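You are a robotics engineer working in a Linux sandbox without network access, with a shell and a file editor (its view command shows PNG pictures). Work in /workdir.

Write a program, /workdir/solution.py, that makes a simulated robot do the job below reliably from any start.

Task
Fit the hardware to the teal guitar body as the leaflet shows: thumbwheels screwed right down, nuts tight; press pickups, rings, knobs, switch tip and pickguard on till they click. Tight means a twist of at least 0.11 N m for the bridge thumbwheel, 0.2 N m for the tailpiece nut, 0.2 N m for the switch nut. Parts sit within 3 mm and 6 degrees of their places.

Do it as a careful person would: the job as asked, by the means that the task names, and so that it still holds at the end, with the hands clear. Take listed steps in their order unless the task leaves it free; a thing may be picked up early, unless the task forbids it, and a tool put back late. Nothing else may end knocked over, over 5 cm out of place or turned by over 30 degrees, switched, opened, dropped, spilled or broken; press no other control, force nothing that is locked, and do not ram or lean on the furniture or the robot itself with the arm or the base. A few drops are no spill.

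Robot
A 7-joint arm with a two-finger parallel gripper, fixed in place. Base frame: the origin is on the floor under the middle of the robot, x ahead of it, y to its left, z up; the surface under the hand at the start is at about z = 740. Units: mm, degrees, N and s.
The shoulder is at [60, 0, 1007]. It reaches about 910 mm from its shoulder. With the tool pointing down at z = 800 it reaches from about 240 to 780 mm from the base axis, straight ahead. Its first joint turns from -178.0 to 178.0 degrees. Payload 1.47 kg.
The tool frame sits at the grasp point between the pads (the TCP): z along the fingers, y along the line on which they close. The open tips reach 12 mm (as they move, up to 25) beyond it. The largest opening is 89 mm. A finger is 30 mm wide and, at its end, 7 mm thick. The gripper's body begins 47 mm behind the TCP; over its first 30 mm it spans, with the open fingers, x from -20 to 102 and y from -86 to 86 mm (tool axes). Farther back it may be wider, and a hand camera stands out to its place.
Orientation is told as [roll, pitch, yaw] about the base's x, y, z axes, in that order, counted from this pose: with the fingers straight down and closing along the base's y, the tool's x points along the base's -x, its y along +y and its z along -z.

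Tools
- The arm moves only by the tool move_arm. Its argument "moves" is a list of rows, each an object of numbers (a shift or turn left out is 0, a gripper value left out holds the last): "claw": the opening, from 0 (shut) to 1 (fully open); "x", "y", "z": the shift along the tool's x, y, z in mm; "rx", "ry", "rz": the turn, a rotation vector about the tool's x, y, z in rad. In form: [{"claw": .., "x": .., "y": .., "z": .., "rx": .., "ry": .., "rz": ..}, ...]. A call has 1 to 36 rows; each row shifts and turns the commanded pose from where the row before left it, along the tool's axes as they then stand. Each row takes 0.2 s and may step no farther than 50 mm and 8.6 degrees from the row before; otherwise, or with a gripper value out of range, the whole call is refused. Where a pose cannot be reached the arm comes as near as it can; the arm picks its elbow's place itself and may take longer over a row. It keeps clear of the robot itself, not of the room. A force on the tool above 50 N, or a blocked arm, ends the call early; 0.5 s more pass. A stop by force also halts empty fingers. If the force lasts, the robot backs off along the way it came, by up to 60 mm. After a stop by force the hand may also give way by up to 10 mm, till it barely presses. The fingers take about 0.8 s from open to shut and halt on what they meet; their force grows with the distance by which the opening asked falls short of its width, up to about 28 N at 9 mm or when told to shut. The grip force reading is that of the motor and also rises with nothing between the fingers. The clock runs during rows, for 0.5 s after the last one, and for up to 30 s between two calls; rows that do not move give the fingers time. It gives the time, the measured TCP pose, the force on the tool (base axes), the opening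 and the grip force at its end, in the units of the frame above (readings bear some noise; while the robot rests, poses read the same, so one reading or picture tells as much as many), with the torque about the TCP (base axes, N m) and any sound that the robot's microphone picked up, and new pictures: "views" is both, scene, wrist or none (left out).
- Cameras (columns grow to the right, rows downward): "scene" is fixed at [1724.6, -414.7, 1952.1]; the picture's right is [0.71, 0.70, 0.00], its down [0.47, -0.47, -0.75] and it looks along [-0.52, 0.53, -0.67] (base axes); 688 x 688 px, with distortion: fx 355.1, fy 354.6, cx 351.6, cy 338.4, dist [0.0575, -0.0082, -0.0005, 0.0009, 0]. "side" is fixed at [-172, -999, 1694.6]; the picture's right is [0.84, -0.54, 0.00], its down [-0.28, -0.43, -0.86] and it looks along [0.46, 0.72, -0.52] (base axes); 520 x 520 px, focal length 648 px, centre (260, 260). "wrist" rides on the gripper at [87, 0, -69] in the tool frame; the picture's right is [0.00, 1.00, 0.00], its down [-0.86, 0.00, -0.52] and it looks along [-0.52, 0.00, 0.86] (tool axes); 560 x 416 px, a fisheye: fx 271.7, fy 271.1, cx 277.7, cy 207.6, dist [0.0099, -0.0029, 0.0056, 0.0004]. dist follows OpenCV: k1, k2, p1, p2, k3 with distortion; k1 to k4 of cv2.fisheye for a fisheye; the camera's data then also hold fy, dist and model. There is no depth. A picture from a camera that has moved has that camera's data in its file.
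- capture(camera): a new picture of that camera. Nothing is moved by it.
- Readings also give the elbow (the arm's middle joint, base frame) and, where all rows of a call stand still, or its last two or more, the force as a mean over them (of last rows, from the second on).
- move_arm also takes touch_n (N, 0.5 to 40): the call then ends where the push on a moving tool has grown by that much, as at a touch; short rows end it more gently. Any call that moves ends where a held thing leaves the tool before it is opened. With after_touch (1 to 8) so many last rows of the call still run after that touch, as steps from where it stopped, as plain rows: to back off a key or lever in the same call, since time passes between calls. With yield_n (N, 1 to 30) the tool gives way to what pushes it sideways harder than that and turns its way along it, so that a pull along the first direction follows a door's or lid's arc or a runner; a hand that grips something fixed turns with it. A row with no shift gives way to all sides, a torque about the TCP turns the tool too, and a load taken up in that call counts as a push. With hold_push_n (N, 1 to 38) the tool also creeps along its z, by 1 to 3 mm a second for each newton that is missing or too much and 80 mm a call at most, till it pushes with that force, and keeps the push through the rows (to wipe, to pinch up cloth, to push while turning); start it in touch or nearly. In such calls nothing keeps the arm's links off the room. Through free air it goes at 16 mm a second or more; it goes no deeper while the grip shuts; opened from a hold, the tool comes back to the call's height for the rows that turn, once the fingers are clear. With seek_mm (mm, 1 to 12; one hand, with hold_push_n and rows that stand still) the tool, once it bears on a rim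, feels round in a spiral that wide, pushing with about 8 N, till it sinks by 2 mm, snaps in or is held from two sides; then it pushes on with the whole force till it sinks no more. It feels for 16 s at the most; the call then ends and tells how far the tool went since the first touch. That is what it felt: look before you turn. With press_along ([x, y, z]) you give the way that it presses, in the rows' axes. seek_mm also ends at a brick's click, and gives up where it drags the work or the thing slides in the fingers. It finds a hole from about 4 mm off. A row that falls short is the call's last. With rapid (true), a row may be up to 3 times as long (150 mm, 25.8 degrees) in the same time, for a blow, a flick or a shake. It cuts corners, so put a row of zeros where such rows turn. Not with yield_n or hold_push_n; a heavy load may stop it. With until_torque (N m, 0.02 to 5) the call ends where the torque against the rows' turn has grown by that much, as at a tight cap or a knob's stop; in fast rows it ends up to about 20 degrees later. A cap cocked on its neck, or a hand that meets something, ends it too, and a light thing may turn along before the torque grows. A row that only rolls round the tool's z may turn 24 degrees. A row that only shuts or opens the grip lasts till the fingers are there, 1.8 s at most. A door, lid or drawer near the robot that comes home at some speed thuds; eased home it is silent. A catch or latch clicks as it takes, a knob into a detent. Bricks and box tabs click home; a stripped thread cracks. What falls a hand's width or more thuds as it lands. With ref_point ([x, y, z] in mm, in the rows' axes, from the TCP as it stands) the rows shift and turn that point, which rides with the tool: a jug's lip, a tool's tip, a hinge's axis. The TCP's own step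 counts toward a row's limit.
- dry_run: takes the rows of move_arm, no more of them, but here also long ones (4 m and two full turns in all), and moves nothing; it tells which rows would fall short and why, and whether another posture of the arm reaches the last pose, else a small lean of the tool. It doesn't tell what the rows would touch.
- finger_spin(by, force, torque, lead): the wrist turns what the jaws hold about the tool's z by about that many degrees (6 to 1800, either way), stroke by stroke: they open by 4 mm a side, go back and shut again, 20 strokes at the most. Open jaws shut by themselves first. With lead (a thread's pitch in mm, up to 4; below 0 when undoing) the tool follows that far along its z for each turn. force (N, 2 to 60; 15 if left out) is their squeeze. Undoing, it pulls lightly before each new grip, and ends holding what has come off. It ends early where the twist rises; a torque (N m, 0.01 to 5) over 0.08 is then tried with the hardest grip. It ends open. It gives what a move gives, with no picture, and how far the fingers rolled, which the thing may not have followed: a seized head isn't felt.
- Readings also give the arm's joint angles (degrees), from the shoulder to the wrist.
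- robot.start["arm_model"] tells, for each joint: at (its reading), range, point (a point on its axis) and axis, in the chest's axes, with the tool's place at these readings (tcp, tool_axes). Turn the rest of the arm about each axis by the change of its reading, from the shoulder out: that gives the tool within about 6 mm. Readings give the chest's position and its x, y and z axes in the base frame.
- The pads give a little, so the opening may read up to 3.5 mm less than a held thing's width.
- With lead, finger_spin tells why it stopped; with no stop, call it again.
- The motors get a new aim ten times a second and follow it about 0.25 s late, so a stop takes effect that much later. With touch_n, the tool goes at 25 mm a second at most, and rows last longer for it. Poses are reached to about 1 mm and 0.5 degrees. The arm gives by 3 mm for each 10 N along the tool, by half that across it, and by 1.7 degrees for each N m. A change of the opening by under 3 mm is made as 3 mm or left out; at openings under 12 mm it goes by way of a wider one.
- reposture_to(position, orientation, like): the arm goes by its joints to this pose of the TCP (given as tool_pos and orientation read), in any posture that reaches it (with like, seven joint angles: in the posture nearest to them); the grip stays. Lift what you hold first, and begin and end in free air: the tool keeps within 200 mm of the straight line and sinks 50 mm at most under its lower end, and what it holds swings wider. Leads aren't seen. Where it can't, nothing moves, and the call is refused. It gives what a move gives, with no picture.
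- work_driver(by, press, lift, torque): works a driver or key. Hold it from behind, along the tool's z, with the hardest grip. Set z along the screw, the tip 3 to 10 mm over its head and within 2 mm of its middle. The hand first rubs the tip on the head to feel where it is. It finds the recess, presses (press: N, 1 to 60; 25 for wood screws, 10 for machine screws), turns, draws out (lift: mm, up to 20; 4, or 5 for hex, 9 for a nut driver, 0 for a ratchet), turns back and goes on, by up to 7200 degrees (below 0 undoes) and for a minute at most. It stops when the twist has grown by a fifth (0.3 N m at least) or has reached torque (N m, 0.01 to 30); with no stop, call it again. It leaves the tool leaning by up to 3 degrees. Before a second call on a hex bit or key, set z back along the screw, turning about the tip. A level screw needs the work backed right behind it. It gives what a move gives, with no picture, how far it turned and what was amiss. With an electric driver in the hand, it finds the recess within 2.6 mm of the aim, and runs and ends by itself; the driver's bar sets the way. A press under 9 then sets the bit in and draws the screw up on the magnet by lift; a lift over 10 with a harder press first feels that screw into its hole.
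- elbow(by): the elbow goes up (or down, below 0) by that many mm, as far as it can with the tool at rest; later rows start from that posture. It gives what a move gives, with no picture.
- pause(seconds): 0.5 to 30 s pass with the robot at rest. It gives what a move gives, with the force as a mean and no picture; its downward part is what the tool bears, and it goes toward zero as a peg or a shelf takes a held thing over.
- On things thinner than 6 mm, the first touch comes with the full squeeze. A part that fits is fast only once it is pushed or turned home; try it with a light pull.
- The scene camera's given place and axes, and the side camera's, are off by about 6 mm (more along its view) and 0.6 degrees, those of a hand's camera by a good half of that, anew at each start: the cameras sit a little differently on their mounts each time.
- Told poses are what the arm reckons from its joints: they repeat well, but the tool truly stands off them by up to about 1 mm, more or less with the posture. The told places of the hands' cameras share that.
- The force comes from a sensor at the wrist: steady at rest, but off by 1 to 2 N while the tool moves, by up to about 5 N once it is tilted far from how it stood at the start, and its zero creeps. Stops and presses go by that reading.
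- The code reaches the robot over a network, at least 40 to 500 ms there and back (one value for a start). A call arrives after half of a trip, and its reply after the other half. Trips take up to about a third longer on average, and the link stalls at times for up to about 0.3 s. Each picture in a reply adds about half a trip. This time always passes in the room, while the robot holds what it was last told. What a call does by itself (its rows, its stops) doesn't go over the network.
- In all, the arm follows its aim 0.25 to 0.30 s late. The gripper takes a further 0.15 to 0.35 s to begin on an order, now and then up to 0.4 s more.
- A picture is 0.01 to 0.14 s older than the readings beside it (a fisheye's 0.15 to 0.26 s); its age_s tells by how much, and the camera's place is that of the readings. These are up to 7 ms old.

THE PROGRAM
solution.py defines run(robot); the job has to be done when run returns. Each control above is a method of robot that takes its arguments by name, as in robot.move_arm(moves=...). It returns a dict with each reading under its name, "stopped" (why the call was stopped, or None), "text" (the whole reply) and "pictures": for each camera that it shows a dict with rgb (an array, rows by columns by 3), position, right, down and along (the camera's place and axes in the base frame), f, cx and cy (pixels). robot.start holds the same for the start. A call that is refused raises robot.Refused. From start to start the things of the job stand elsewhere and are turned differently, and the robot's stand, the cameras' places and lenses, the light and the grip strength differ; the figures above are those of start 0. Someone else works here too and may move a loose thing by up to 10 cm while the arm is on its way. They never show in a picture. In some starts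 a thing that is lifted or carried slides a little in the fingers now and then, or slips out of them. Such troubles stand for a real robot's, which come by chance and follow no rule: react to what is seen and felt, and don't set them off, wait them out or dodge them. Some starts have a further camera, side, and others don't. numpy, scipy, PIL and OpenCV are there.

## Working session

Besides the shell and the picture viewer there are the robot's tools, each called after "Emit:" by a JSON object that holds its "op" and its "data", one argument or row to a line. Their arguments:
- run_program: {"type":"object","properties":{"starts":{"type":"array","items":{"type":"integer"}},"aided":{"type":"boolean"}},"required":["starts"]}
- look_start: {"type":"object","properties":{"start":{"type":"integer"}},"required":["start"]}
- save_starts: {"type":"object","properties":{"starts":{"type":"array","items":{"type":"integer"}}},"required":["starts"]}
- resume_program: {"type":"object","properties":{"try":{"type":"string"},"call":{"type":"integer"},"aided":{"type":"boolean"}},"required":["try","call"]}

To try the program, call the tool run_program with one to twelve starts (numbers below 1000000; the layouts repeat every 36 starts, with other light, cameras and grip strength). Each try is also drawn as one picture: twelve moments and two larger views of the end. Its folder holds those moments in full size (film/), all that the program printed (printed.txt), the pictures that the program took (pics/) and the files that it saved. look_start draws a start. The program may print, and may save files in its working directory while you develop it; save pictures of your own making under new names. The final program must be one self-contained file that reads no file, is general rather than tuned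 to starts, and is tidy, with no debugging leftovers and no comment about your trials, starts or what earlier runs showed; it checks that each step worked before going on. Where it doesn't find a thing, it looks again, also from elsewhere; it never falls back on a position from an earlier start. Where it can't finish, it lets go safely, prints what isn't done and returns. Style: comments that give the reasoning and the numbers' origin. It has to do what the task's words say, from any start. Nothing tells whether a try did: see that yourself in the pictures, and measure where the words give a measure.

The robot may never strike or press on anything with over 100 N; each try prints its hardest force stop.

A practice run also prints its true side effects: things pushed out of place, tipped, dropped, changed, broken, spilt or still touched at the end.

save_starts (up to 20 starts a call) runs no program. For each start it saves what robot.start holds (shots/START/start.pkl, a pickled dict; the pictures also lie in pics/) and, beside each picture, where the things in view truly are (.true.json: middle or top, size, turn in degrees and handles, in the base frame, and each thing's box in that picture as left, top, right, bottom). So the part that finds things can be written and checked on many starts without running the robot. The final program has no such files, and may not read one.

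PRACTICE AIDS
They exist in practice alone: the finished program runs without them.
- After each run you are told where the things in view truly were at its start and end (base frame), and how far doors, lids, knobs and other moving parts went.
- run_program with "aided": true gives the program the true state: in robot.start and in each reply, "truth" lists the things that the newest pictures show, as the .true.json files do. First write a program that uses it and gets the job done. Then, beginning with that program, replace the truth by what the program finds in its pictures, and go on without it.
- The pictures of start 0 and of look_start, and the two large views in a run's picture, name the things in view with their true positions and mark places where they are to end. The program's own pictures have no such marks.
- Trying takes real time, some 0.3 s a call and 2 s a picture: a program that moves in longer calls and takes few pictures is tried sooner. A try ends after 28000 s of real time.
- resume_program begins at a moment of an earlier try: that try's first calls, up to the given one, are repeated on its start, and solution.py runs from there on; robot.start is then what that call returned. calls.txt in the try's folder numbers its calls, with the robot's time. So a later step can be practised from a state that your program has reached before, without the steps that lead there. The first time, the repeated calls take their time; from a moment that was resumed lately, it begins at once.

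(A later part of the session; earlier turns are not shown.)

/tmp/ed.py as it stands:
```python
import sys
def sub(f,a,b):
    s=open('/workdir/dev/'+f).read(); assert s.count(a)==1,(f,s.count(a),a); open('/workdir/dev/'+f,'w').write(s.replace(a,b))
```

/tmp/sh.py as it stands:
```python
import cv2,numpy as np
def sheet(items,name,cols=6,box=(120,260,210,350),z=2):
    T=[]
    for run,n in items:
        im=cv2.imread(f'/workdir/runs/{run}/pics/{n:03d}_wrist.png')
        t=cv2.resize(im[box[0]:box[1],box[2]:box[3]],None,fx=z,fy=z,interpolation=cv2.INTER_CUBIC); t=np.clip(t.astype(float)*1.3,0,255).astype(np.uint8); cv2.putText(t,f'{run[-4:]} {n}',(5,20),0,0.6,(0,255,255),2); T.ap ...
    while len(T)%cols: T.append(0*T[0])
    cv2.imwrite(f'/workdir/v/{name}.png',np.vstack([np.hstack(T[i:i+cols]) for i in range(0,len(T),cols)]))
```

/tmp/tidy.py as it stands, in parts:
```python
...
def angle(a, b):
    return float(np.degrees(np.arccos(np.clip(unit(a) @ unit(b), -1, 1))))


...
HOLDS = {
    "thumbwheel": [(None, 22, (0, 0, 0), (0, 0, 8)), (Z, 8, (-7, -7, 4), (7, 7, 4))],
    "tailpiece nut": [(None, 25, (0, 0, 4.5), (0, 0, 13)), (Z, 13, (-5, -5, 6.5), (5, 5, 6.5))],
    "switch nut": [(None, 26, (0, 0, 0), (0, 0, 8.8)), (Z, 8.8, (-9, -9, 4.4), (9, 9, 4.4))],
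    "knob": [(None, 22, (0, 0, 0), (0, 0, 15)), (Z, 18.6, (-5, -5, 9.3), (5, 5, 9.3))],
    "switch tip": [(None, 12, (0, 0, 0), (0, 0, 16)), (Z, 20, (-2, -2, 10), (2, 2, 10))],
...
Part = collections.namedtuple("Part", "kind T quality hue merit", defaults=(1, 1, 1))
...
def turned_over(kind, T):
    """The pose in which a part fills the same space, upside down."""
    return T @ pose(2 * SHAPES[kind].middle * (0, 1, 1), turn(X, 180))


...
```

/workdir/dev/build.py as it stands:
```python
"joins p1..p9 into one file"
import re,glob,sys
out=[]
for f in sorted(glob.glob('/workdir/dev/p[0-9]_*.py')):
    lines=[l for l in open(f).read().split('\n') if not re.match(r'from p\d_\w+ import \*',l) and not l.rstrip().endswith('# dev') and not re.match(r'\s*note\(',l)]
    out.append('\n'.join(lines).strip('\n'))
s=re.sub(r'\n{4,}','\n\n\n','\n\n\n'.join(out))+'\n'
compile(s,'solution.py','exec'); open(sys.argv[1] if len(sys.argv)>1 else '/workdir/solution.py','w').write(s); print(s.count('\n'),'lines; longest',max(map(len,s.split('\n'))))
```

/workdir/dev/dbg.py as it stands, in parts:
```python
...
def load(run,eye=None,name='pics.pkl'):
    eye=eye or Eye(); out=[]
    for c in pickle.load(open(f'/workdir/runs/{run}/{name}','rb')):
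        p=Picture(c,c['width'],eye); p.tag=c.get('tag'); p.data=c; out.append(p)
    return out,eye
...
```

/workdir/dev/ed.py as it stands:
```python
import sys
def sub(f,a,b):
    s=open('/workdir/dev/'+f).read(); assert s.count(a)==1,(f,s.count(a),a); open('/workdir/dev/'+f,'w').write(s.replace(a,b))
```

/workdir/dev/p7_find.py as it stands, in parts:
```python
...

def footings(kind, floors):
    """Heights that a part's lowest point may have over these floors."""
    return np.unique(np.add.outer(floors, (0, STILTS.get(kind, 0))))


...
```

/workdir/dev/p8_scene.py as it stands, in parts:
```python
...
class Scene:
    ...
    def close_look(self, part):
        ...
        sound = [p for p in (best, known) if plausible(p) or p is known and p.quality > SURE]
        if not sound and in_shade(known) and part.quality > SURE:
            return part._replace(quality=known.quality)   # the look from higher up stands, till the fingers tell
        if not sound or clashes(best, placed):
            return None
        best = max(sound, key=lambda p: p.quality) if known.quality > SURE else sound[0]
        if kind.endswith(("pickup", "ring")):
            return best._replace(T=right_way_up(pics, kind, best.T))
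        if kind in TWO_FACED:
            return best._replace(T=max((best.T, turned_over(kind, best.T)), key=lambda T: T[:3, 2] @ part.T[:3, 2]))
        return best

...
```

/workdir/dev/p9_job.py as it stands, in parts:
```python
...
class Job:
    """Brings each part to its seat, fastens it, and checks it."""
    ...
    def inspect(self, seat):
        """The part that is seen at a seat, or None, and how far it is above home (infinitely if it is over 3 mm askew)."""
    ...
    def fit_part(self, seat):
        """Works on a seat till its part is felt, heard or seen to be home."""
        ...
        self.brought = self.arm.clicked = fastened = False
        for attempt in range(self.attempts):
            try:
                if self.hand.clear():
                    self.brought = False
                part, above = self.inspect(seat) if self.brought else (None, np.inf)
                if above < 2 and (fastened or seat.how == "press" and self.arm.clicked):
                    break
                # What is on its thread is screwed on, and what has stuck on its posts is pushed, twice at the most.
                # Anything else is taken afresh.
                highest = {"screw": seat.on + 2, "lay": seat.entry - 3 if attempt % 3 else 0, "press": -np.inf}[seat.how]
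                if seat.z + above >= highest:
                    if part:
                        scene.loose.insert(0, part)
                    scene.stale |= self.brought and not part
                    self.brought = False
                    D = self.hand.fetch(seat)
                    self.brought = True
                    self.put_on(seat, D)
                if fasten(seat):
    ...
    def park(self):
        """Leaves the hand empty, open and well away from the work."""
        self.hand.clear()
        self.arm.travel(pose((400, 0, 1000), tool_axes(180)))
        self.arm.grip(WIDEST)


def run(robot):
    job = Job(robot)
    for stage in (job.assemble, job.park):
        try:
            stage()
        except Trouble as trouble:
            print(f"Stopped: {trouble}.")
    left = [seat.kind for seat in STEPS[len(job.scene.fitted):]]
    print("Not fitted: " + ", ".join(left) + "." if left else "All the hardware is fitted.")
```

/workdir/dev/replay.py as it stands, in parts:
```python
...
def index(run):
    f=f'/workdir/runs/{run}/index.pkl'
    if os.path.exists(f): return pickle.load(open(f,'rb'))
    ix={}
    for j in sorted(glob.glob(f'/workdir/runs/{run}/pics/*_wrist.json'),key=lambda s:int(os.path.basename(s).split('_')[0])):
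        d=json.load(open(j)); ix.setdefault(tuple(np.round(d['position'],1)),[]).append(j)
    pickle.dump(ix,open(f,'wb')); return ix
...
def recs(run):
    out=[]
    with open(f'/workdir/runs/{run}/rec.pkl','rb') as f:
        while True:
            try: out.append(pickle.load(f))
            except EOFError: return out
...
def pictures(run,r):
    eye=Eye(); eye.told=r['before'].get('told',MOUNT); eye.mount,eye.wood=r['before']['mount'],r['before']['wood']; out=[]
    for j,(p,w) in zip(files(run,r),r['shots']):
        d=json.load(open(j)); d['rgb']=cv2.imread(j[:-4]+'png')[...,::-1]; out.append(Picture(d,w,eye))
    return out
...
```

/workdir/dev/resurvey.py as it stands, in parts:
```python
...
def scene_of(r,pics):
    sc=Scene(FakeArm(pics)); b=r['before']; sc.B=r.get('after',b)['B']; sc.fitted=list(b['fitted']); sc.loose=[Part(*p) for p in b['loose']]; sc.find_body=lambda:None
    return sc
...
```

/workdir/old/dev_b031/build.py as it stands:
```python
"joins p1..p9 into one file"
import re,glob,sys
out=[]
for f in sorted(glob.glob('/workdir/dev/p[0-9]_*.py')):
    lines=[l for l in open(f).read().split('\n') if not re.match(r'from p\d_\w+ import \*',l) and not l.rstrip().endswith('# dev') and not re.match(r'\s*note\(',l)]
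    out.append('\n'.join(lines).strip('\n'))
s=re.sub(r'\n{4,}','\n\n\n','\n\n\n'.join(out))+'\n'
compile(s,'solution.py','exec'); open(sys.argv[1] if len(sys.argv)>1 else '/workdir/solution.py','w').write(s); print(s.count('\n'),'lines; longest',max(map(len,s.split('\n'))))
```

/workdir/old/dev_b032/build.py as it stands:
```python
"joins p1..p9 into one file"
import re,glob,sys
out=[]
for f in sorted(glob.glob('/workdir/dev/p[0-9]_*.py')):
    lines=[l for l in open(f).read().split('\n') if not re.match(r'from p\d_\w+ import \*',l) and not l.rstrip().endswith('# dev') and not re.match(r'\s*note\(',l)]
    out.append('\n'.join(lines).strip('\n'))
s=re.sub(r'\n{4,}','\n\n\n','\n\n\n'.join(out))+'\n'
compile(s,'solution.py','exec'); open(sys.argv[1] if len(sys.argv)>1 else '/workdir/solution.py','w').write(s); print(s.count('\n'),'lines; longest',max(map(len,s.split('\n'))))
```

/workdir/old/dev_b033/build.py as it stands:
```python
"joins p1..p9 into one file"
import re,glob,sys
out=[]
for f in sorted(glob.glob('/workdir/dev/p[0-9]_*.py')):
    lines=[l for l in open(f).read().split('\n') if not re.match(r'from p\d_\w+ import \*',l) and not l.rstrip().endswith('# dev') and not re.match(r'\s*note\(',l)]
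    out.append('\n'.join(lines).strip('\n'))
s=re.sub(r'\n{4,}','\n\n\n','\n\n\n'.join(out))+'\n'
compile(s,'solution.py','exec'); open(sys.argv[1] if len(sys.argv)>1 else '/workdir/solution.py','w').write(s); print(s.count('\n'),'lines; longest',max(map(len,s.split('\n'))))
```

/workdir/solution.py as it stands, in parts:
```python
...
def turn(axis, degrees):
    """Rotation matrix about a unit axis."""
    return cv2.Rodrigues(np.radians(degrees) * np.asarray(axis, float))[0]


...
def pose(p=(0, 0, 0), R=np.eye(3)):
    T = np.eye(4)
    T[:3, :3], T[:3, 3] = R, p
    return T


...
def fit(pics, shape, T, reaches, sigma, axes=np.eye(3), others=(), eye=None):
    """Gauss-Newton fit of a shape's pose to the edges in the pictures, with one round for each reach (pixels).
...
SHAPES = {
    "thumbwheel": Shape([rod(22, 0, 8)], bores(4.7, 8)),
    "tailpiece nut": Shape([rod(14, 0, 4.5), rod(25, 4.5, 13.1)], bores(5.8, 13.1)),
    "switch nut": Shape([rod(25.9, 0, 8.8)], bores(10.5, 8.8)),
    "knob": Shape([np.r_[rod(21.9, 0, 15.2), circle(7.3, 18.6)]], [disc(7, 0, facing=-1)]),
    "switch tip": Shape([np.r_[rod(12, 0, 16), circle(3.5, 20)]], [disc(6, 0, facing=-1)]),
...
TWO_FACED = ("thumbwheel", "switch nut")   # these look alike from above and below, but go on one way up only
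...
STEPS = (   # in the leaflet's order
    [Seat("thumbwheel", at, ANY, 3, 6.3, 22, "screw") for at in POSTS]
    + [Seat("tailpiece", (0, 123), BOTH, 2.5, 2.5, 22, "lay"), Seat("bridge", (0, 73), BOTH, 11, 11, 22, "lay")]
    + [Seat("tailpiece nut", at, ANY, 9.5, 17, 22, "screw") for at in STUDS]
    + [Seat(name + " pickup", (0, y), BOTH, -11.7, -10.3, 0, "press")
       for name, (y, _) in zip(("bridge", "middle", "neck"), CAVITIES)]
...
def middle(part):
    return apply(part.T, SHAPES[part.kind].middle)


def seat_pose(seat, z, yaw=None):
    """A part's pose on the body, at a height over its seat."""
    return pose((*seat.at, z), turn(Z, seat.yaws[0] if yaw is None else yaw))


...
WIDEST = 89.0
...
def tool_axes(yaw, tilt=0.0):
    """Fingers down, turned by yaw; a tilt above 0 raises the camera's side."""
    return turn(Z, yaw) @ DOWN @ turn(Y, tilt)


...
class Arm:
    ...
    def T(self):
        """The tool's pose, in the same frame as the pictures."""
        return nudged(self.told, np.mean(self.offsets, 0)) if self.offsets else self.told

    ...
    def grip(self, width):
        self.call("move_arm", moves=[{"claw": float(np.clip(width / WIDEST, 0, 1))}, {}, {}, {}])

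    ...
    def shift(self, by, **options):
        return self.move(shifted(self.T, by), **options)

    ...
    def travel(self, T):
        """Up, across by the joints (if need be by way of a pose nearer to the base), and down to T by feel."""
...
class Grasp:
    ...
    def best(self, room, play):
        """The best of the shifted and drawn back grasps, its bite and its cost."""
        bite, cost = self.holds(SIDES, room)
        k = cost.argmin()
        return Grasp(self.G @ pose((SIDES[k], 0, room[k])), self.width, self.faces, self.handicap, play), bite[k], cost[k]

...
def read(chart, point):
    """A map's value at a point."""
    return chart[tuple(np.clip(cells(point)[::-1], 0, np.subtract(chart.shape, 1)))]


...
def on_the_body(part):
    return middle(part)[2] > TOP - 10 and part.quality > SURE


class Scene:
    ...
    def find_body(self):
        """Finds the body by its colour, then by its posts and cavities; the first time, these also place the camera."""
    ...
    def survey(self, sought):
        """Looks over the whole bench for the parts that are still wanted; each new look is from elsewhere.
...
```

```bash
cd /workdir/dev; python - <<'E'
from ed import sub
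sub('p7_find.py','''def footings(kind, floors):''','''def collar_side(pics, T):
    """Of the two poses in which a tailpiece nut's wheel is at the same place, the one that more edges bear out.

    The wheel makes most of the outline, so with the collar on its wrong side as large a share of them may match.
    """
    flipped = T @ pose((4.5 + 13.1) * Z, turn(X, 180))
    fits = [fit(pics, SHAPES["tailpiece nut"], U, (4, 3, 2, 2), (4, 4, 4, 10, 10, 10)) for U in (T, flipped)]
    return max(fits, key=lambda found: found.evidence).T


def footings(kind, floors):''')
sub('p8_scene.py','''        if kind in TWO_FACED:
            return best._replace(T=max(''','''        if kind == "tailpiece nut":
            return best._replace(T=collar_side(pics, best.T))
        if kind in TWO_FACED:
            return best._replace(T=max(''')
sub('p9_job.py','''                # What is on its thread is screwed on, and what has stuck on its posts is pushed, twice at the most.
                # Anything else is taken afresh.
                highest = {"screw": seat.on + 2, "lay": seat.entry - 3 if attempt % 3 else 0, "press": -np.inf}[seat.how]
                if seat.z + above >= highest:''','''                # What is on its thread is screwed on, and what has stuck on its posts is pushed. Anything else is
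                # taken afresh, and so are these at every third attempt: they may sit there upside down.
                highest = {"screw": seat.on + 2, "lay": seat.entry - 3, "press": -np.inf}[seat.how]
                if seat.z + above >= highest or attempt % 3 == 0 and not (seat.how == "lay" and above < 2):''')
E
sed -n '/def fit_part/,/tick_off/p' p9_job.py; sed -n '/^def on_the_body/,+3p' p8_scene.py; sed -n '/    def find_body/,/    def survey/p' ../solution.py; sed -n '/    def heights/,/    def clearing/p' ../solution.py
```

```text
    def fit_part(self, seat):
        """Works on a seat till its part is felt, heard or seen to be home."""
        scene, fasten = self.scene, {"screw": self.screw, "press": self.press, "lay": self.lay}[seat.how]
        self.brought = self.arm.clicked = fastened = False
        for attempt in range(self.attempts):
            try:
                if self.hand.clear():
                    self.brought = False
                part, above = self.inspect(seat) if self.brought else (None, np.inf)
                if above < 2 and (fastened or seat.how == "press" and self.arm.clicked):
                    break
                # What is on its thread is screwed on, and what has stuck on its posts is pushed. Anything else is
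                # taken afresh, and so are these at every third attempt: they may sit there upside down.
                highest = {"screw": seat.on + 2, "lay": seat.entry - 3, "press": -np.inf}[seat.how]
                if seat.z + above >= highest or attempt % 3 == 0 and not (seat.how == "lay" and above < 2):
                    if part:
                        scene.loose.insert(0, part)
                    scene.stale |= self.brought and not part
                    self.brought = False
                    D = self.hand.fetch(seat)
                    self.brought = True
                    self.put_on(seat, D)
                if fasten(seat):
                    break
                fastened = True
            except Lost:
                raise
            except Trouble as trouble:
                print(f"{trouble}; trying again")
                note("TROUBLE", trouble)
                # A part that has slipped onto its seat may have clicked in there: what then resists a pull is fast.
                self.brought |= isinstance(trouble, Stuck)
                fastened = isinstance(trouble, Stuck) and seat.how == "press"
                scene.stale |= isinstance(trouble, Slip) or attempt >= 2
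                if attempt % 4 == 3 and not self.brought:
                    scene.distrust(seat.kind)
        else:
            raise Trouble(f"the {seat.kind} doesn't get home")
        scene.tick_off(seat)
def on_the_body(part):
    return middle(part)[2] > TOP - 10 and part.quality > SURE


    def find_body(self):
        """Finds the body by its colour, then by its posts and cavities; the first time, these also place the camera."""
        arm, first = self.arm, self.B is None
        pics = [arm.look()] if first else []
        if first:
            arm.eye.wood = wood_colour(pics[0])   # the reference for all colours
        for y in (0, 0, 200, -200):
            pics = pics or arm.orbit(np.array((520, y, BENCH)), 260)
            rough = match_body(pics)
            if rough is not None:
                pics = arm.orbit(apply(rough, (-35, 30, 0)), 125, (-135, -45, 45, 135))   # amid the posts and pots
                if self.fit_body(pics, [rough, match_body(pics)], first):
                    return
            pics = []
        raise Trouble("the body isn't found")

    def fit_body(self, pics, guesses, calibrate):
        """Fits the body from round each guess, since a post may be taken for its shadow; returns whether one fit holds."""
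        eye, shape, tries = self.arm.eye, self.whole(), []
        for B, shift in itertools.product([B for B in guesses if B is not None], [(0, 0, 0), *rect(10, 10, 0)]):
            if calibrate:
                eye.mount = MOUNT
            found = fit(pics, shape, shifted(B, shift), (14, 10, 8, 6, 4, 3, 2, 2), (20, 20, 0.2, 0.3, 0.3, 10),
                        eye=eye if calibrate else None)
            tries.append((found, eye.mount))
        found, eye.mount = max(tries, key=lambda pair: pair[0].quality)
        if found.quality > LIKELY:
            self.B = found.T
        return found.quality > LIKELY

    def follow_body(self, pics, others=()):
        """The body lies loose: returns whether it is still there, and takes up small shifts.

        With its parts it matches to 0.5 or better, and to under 0.3 when it has moved. As these have play,
        the body's own posts and cavities have the last word on its pose.
        """
        sigma = (3, 3, 0.05, 0.05, 0.05, 0.5)
        found = fit(pics, self.whole(), self.B, (6, 4, 3, 2, 2), sigma, others=others)
        if found.quality > 0.37:
            self.B = fit(pics, BODY, found.T, (3, 2, 2), sigma, others=self.assembly() + list(others)).T
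        return found.quality > 0.37

    def survey(self, sought):
    def heights(self, skip=None):
        """A height map of the bench with all that is on it, except one part."""
        chart = draw_body(self.land.copy(), self.B, TOP, TOP - 12)
        loose = [(SHAPES[p.kind], p.T) for p in self.loose + self.duds if p is not skip]
        for shape, T in [(BODY, self.B), (STRAP_BUTTON, self.B)] + self.assembly() + loose + self.arm.bumps:
            paint(chart, shape, T)
        return chart

    def obstacles(self, point, skip=None):
        """Points of the height map round a place: all within reach of the fingers, fewer out to that of the wrist."""
        points = np.dstack([GRID, self.heights(skip)])
        distance = np.abs(GRID - point[:2]).max(2)
        far = points[::4, ::4][(distance[::4, ::4] > 75) & (distance[::4, ::4] < 280)]
        return np.r_[points[distance <= 75], far]

    def clearing(self):
```

```bash
cd /workdir/dev; python - <<'E'
from ed import sub
sub('p9_job.py','''                # What is on its thread is screwed on, and what has stuck on its posts is pushed. Anything else is
                # taken afresh, and so are these at every third attempt: they may sit there upside down.
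                highest = {"screw": seat.on + 2, "lay": seat.entry - 3, "press": -np.inf}[seat.how]
                if seat.z + above >= highest or attempt % 3 == 0 and not (seat.how == "lay" and above < 2):
                    if part:
''','''                # What is on its thread is screwed on, and what has stuck on its posts is pushed; but twice in a row at
                # the most, since it may sit there upside down. Anything else is taken afresh.
                highest = {"screw": seat.on + 2, "lay": seat.entry - 3, "press": -np.inf}[seat.how]
                in_place = in_place + 1 if seat.z + above < highest and in_place < 2 else 0
                if not in_place:
                    if part:
''')
sub('p9_job.py','''        self.brought = self.arm.clicked = fastened = False
        for attempt''','''        self.brought = self.arm.clicked = fastened = False
        in_place = 0
        for attempt''')
E
cp ../solution.py ../old/solution_b034.py
python build.py /tmp/new.py; diff ../solution.py /tmp/new.py
# test harness: the nut is already upside down on its stud, as in the failed try
python - <<'E'
s=open('/tmp/new.py').read()
s=s[:s.index('def run(robot):')]+'''
def run(robot):
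    job = Job(robot); arm, scene, hand = job.arm, job.scene, job.hand
    arm.grip(40); arm.shift(80 * Z); arm.travel(pose((393, -30, 1056), tool_axes(0))); arm.grip(WIDEST)
    scene.fitted = [(s.kind, seat_pose(s, s.z)) for s in STEPS[:4]]
    scene.find_body()
    scene.survey("tailpiece nut"); scene.stale = False
    scene.loose = [p for p in scene.loose if not on_the_body(p)]
    fetch, put_on, close_look = hand.fetch, job.put_on, scene.close_look
    def once_fetch(seat): hand.fetch = fetch
    def once_put(seat, D): job.put_on = put_on
    def told(part):
        p = close_look(part); print("close", part.kind, middle(part).round(), p and (middle(p).round(), p.T[:3, 2].round(2), round(p.quality, 2)), flush=True); return p
    hand.fetch, job.put_on, scene.close_look = once_fetch, once_put, told
    for seat in STEPS[4:6]:
        job.fit_part(seat); print("done", seat.kind)
    for seat in STEPS[4:6]: print(job.inspect(seat)[1])
    job.park()
'''
open('/workdir/solution.py','w').write(s)
E
```

```text
2053 lines; longest 128
1113a1114,1123
> def collar_side(pics, T):
>     """Of the two poses in which a tailpiece nut's wheel is at the same place, the one that more edges bear out.
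> 
>     The wheel makes most of the outline, so with the collar on its wrong side as large a share of them may match.
>     """
>     flipped = T @ pose((4.5 + 13.1) * Z, turn(X, 180))
>     fits = [fit(pics, SHAPES["tailpiece nut"], U, (4, 3, 2, 2), (4, 4, 4, 10, 10, 10)) for U in (T, flipped)]
>     return max(fits, key=lambda found: found.evidence).T
> 
> 
1490a1501,1502
>         if kind == "tailpiece nut":
>             return best._replace(T=collar_side(pics, best.T))
1983a1996
>         in_place = 0
1991,1994c2004,2008
<                 # What is on its thread is screwed on, and what has stuck on its posts is pushed, twice at the most.
<                 # Anything else is taken afresh.
<                 highest = {"screw": seat.on + 2, "lay": seat.entry - 3 if attempt % 3 else 0, "press": -np.inf}[seat.how]
<                 if seat.z + above >= highest:
---
>                 # What is on its thread is screwed on, and what has stuck on its posts is pushed; but twice in a row at
>                 # the most, since it may sit there upside down. Anything else is taken afresh.
>                 highest = {"screw": seat.on + 2, "lay": seat.entry - 3, "press": -np.inf}[seat.how]
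>                 in_place = in_place + 1 if seat.z + above < highest and in_place < 2 else 0
>                 if not in_place:
```

Emit:
{"op": "resume_program", "data": {
  "try": "034_start2059",
  "call": 445
}}

```text
start 2059: the program ran to its end; ended at 2057 s after 347 calls; force stops 0; side effects: none; picture: runs/035_start2059/film.png
truly, at the start (base frame, mm): guitar body middle [659.0, -77.0, 777.0], turned -90.0 degrees; guitar bridge middle [683.0, 305.0, 755.0], turned 0.0 degrees; tailpiece middle [720.0, 230.0, 756.0], turned 0.0 degrees; control plate middle [768.0, 265.0, 757.0], turned -90.0 degrees; bridge thumbwheel middle [535.0, 327.0, 752.0], turned -90.0 degrees; bridge thumbwheel middle [546.0, 247.0, 752.0], turned -43.0 degrees; tailpiece nut middle [718.0, 378.0, 752.0], turned -1.0 degrees; tailpiece nut middle [641.0, 265.0, 754.0], turned -90.0 degrees; neck pickup middle [526.0, -491.0, 761.0], turned 95.0 degrees; middle pickup middle [471.0, -408.0, 749.0], turned 80.0 degrees; bridge pickup middle [473.0, -309.0, 753.0], turned 16.0 degrees; pickup ring middle [657.0, -350.0, 752.0], turned 109.0 degrees; pickup ring middle [662.0, -470.0, 752.0], turned -90.0 degrees; switch nut middle [505.0, 203.0, 751.0], turned 105.0 degrees; switch tip middle [682.0, 224.0, 754.0], turned 179.0 degrees; dome knob middle [605.0, 379.0, 751.0], turned 1.0 degrees
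truly, at the end (base frame, mm): guitar body middle [659.0, -77.0, 777.0], turned -90.0 degrees; guitar bridge middle [664.0, -1.0, 802.0], turned 90.0 degrees; tailpiece middle [662.0, 48.0, 795.0], turned 90.0 degrees; control plate middle [768.0, 265.0, 757.0], turned -90.0 degrees; bridge thumbwheel middle [700.0, -1.0, 791.0], turned -84.0 degrees; bridge thumbwheel middle [626.0, -1.0, 791.0], turned 171.0 degrees; tailpiece nut middle [622.0, 49.0, 800.0], turned -49.0 degrees; tailpiece nut middle [704.0, 49.0, 800.0], turned 168.0 degrees; neck pickup middle [526.0, -491.0, 761.0], turned 95.0 degrees; middle pickup middle [471.0, -408.0, 749.0], turned 80.0 degrees; bridge pickup middle [473.0, -309.0, 753.0], turned 16.0 degrees; pickup ring middle [657.0, -350.0, 752.0], turned 109.0 degrees; pickup ring middle [662.0, -470.0, 752.0], turned -90.0 degrees; switch nut middle [505.0, 203.0, 750.0], turned 105.0 degrees; switch tip middle [683.0, 224.0, 754.0], turned 179.0 degrees; dome knob middle [605.0, 379.0, 751.0], turned 1.0 degrees
the tailpiece nut isn't between the fingers; trying again
the tailpiece nut isn't between the fingers; trying again
the tailpiece nut isn't between the fingers; trying again
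close tailpiece nut [623.  49. 797.] (array([623.,  49., 801.]), array([ 0.04, -0.01, -1.  ]), np.float64(0.63))
close tailpiece nut [400.  -0. 752.] (array([401.,  -1., 752.]), array([ 0.02, -1.  ,  0.01]), np.float64(0.64))
close tailpiece nut [400. 116. 747.] (array([400., 116., 747.]), array([-0.06,  0.  ,  1.  ]), np.float64(0.67))
done tailpiece nut
close tailpiece nut [644. 270. 754.] (array([643., 270., 754.]), array([ 0.06, -0.03,  1.  ]), np.float64(0.7))
done tailpiece nut
0.1631723265314804
0.20516375972215428
```

```bash
cd /workdir; python dev/build.py; cmp solution.py /tmp/new.py && echo same; tail -12 solution.py; grep -n "note(\|# dev\|open(\|truth" solution.py; rm -rf old/dev_b036; cp -r dev old/dev_b036; ls runs/035_start2059/pics | grep png | tail -7
cd /tmp; python - <<'E'
from sh import *
import glob,os
ns=sorted(int(os.path.basename(f).split('_')[0]) for f in glob.glob('/workdir/runs/035_start2059/pics/*_wrist.png'))[-6:]
sheet([('035_start2059',n) for n in ns],'s',cols=3,box=(130,270,205,345),z=2)
E
```

```text
2053 lines; longest 128
same
        self.arm.grip(WIDEST)


def run(robot):
    job = Job(robot)
    for stage in (job.assemble, job.park):
        try:
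            stage()
        except Trouble as trouble:
            print(f"Stopped: {trouble}.")
    left = [seat.kind for seat in STEPS[len(job.scene.fitted):]]
    print("Not fitted: " + ", ".join(left) + "." if left else "All the hardware is fitted.")
794_wrist.png
833_wrist.png
835_wrist.png
837_wrist.png
840_wrist.png
842_wrist.png
844_wrist.png
```

View /workdir/v/s.png

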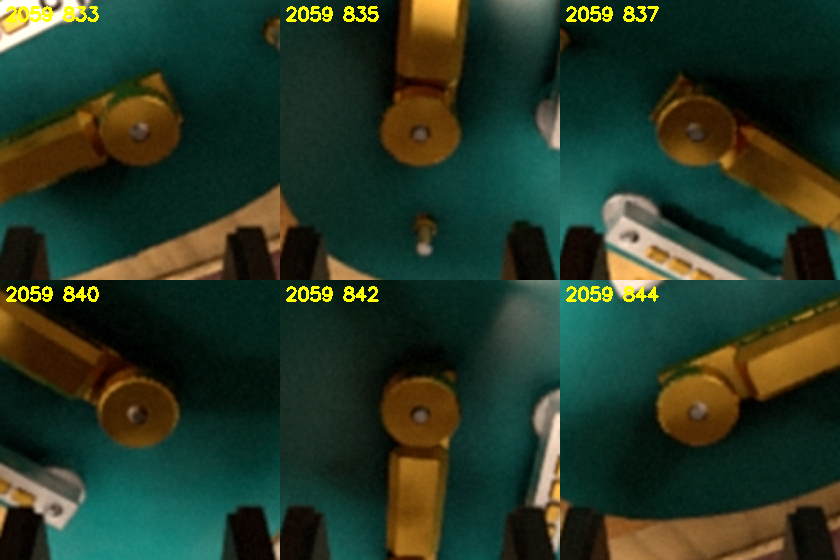

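```bash
cd /workdir/dev; cat > evflip.py <<'E'
from resurvey import *
rows=[]
for d in sorted(glob.glob('/workdir/runs/0*/rec.pkl'))[int(sys.argv[1])::2]:
    run=d.split('/')[-2]
    for r in recs(run):
        if r['what']!='close' or r['result'] is None or r['part'][0] not in ('knob','switch tip','bridge','tailpiece','tailpiece nut'): continue
        res=Part(*r['result']); kind=res.kind; tilt=angle(res.T[:3,2],Z)
        if tilt<60: continue
        pics=pictures(run,r); sc=scene_of(r,pics)
        wrong=res._replace(T=turned_over(kind,res.T))
        out=sc.close_look(wrong)
        zc=HOLDS[kind][0][2][2]+HOLDS[kind][0][3][2]
        ev=[fit(pics,SHAPES[kind],U,(4,3,2,2),(4,4,4,10,10,10)) for U in (res.T,res.T@pose(zc*Z,turn(X,180)))]
        rows.append((kind,run,r['n'],tilt,out and angle(out.T[:3,2],res.T[:3,2]),ev[0].quality,ev[1].quality,ev[0].evidence,ev[1].evidence))
pickle.dump(rows,open(f'/tmp/flip{sys.argv[1]}.pkl','wb'))
E
time (python evflip.py 0 & python evflip.py 1; wait)
python - <<'E'
import pickle,numpy as np,collections
rows=pickle.load(open('/tmp/flip0.pkl','rb'))+pickle.load(open('/tmp/flip1.pkl','rb'))
for kind in ('knob','switch tip','bridge','tailpiece','tailpiece nut'):
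  for lo,hi in ((60,125),(125,181)):
    R=[r for r in rows if r[0]==kind and lo<=r[3]<hi]
    bad=[r for r in R if r[4] is None or r[4]>60]; ev=[r for r in R if r[8]>r[7]]
    print(kind,lo,hi,'looks',len(R),'misled',len(bad),'evidence says flipped',len(ev))
    for r in (bad+[r for r in ev if r not in bad])[:10]: print('     ',r[1],r[2],'t%.0f'%r[3],r[4] and round(r[4]),'q %.2f/%.2f ev %.0f/%.0f'%r[5:])
E
```

```text
knob 60 125 looks 27 misled 2 evidence says flipped 0
      021_start478 3351 t91 177 q 0.54/0.46 ev 51/40
      031_start1051 1019 t87 172 q 0.56/0.52 ev 57/52
knob 125 181 looks 32 misled 6 evidence says flipped 0
      021_start475 2612 t179 None q 0.40/0.36 ev 28/23
      021_start475 2661 t176 None q 0.42/0.36 ev 32/24
      021_start475 2759 t178 None q 0.41/0.36 ev 31/24
      021_start475 3178 t179 None q 0.42/0.36 ev 31/25
      021_start475 3325 t174 None q 0.42/0.37 ev 32/28
      021_start475 3374 t177 None q 0.42/0.37 ev 31/27
switch tip 60 125 looks 134 misled 22 evidence says flipped 5
      021_start468 3011 t79 172 q 0.49/0.48 ev 30/30
      021_start468 3032 t80 172 q 0.49/0.46 ev 30/28
      021_start468 3041 t88 178 q 0.56/0.50 ev 37/34
      021_start468 3106 t89 177 q 0.44/0.49 ev 23/32
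      021_start468 3188 t90 170 q 0.49/0.48 ev 29/28
      021_start468 3684 t89 176 q 0.50/0.41 ev 30/19
      021_start470 2735 t82 176 q 0.44/0.46 ev 21/24
      021_start470 2924 t97 None q 0.41/0.38 ev 22/16
      021_start470 2955 t80 None q 0.41/0.35 ev 19/13
      021_start470 3128 t86 None q 0.41/0.38 ev 21/16
switch tip 125 181 looks 3 misled 1 evidence says flipped 1
      023_start549 1233 t178 178 q 0.44/0.46 ev 23/24
bridge 60 125 looks 30 misled 21 evidence says flipped 1
      021_start473 448 t99 None q 0.32/0.21 ev 31/-23
      021_start473 457 t98 None q 0.35/0.22 ev 46/-16
      021_start473 567 t100 None q 0.34/0.22 ev 43/-22
      021_start473 619 t100 None q 0.37/0.24 ev 57/-8
      021_start473 669 t104 None q 0.44/0.43 ev 126/87
      021_start473 720 t101 None q 0.36/0.23 ev 49/-14
      021_start473 772 t101 None q 0.35/0.22 ev 46/-23
      021_start473 822 t94 95 q 0.40/0.40 ev 93/77
      021_start473 873 t102 None q 0.30/0.22 ev 22/-20
      021_start473 6550 t100 None q 0.35/0.23 ev 45/-13
bridge 125 181 looks 3 misled 3 evidence says flipped 0
      021_start477 1624 t165 None q 0.42/0.31 ev 78/50
      021_start477 1686 t162 None q 0.44/0.32 ev 82/54
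      021_start477 1751 t173 None q 0.44/0.34 ev 81/73
tailpiece 60 125 looks 12 misled 7 evidence says flipped 0
      021_start478 490 t90 None q 0.59/0.38 ev 171/67
      021_start478 516 t90 None q 0.58/0.38 ev 161/65
      021_start497 1495 t90 None q 0.63/0.39 ev 200/77
      021_start469 1330 t90 None q 0.66/0.40 ev 218/79
      021_start469 1819 t90 None q 0.60/0.40 ev 179/78
      021_start469 2448 t90 None q 0.62/0.40 ev 206/79
      021_start477 1252 t90 None q 0.62/0.39 ev 181/69
tailpiece 125 181 looks 54 misled 4 evidence says flipped 0
      021_start497 454 t164 180 q 0.70/0.43 ev 308/169
      021_start475 581 t179 None q 0.33/0.30 ev 57/48
      021_start477 912 t171 None q 0.34/0.27 ev 46/15
      031_start1011 172 t178 178 q 0.43/0.38 ev 120/114
tailpiece nut 60 125 looks 18 misled 0 evidence says flipped 0
tailpiece nut 125 181 looks 24 misled 0 evidence says flipped 0
real	2m34.188s
user	4m47.361s
sys	0m2.557s
```

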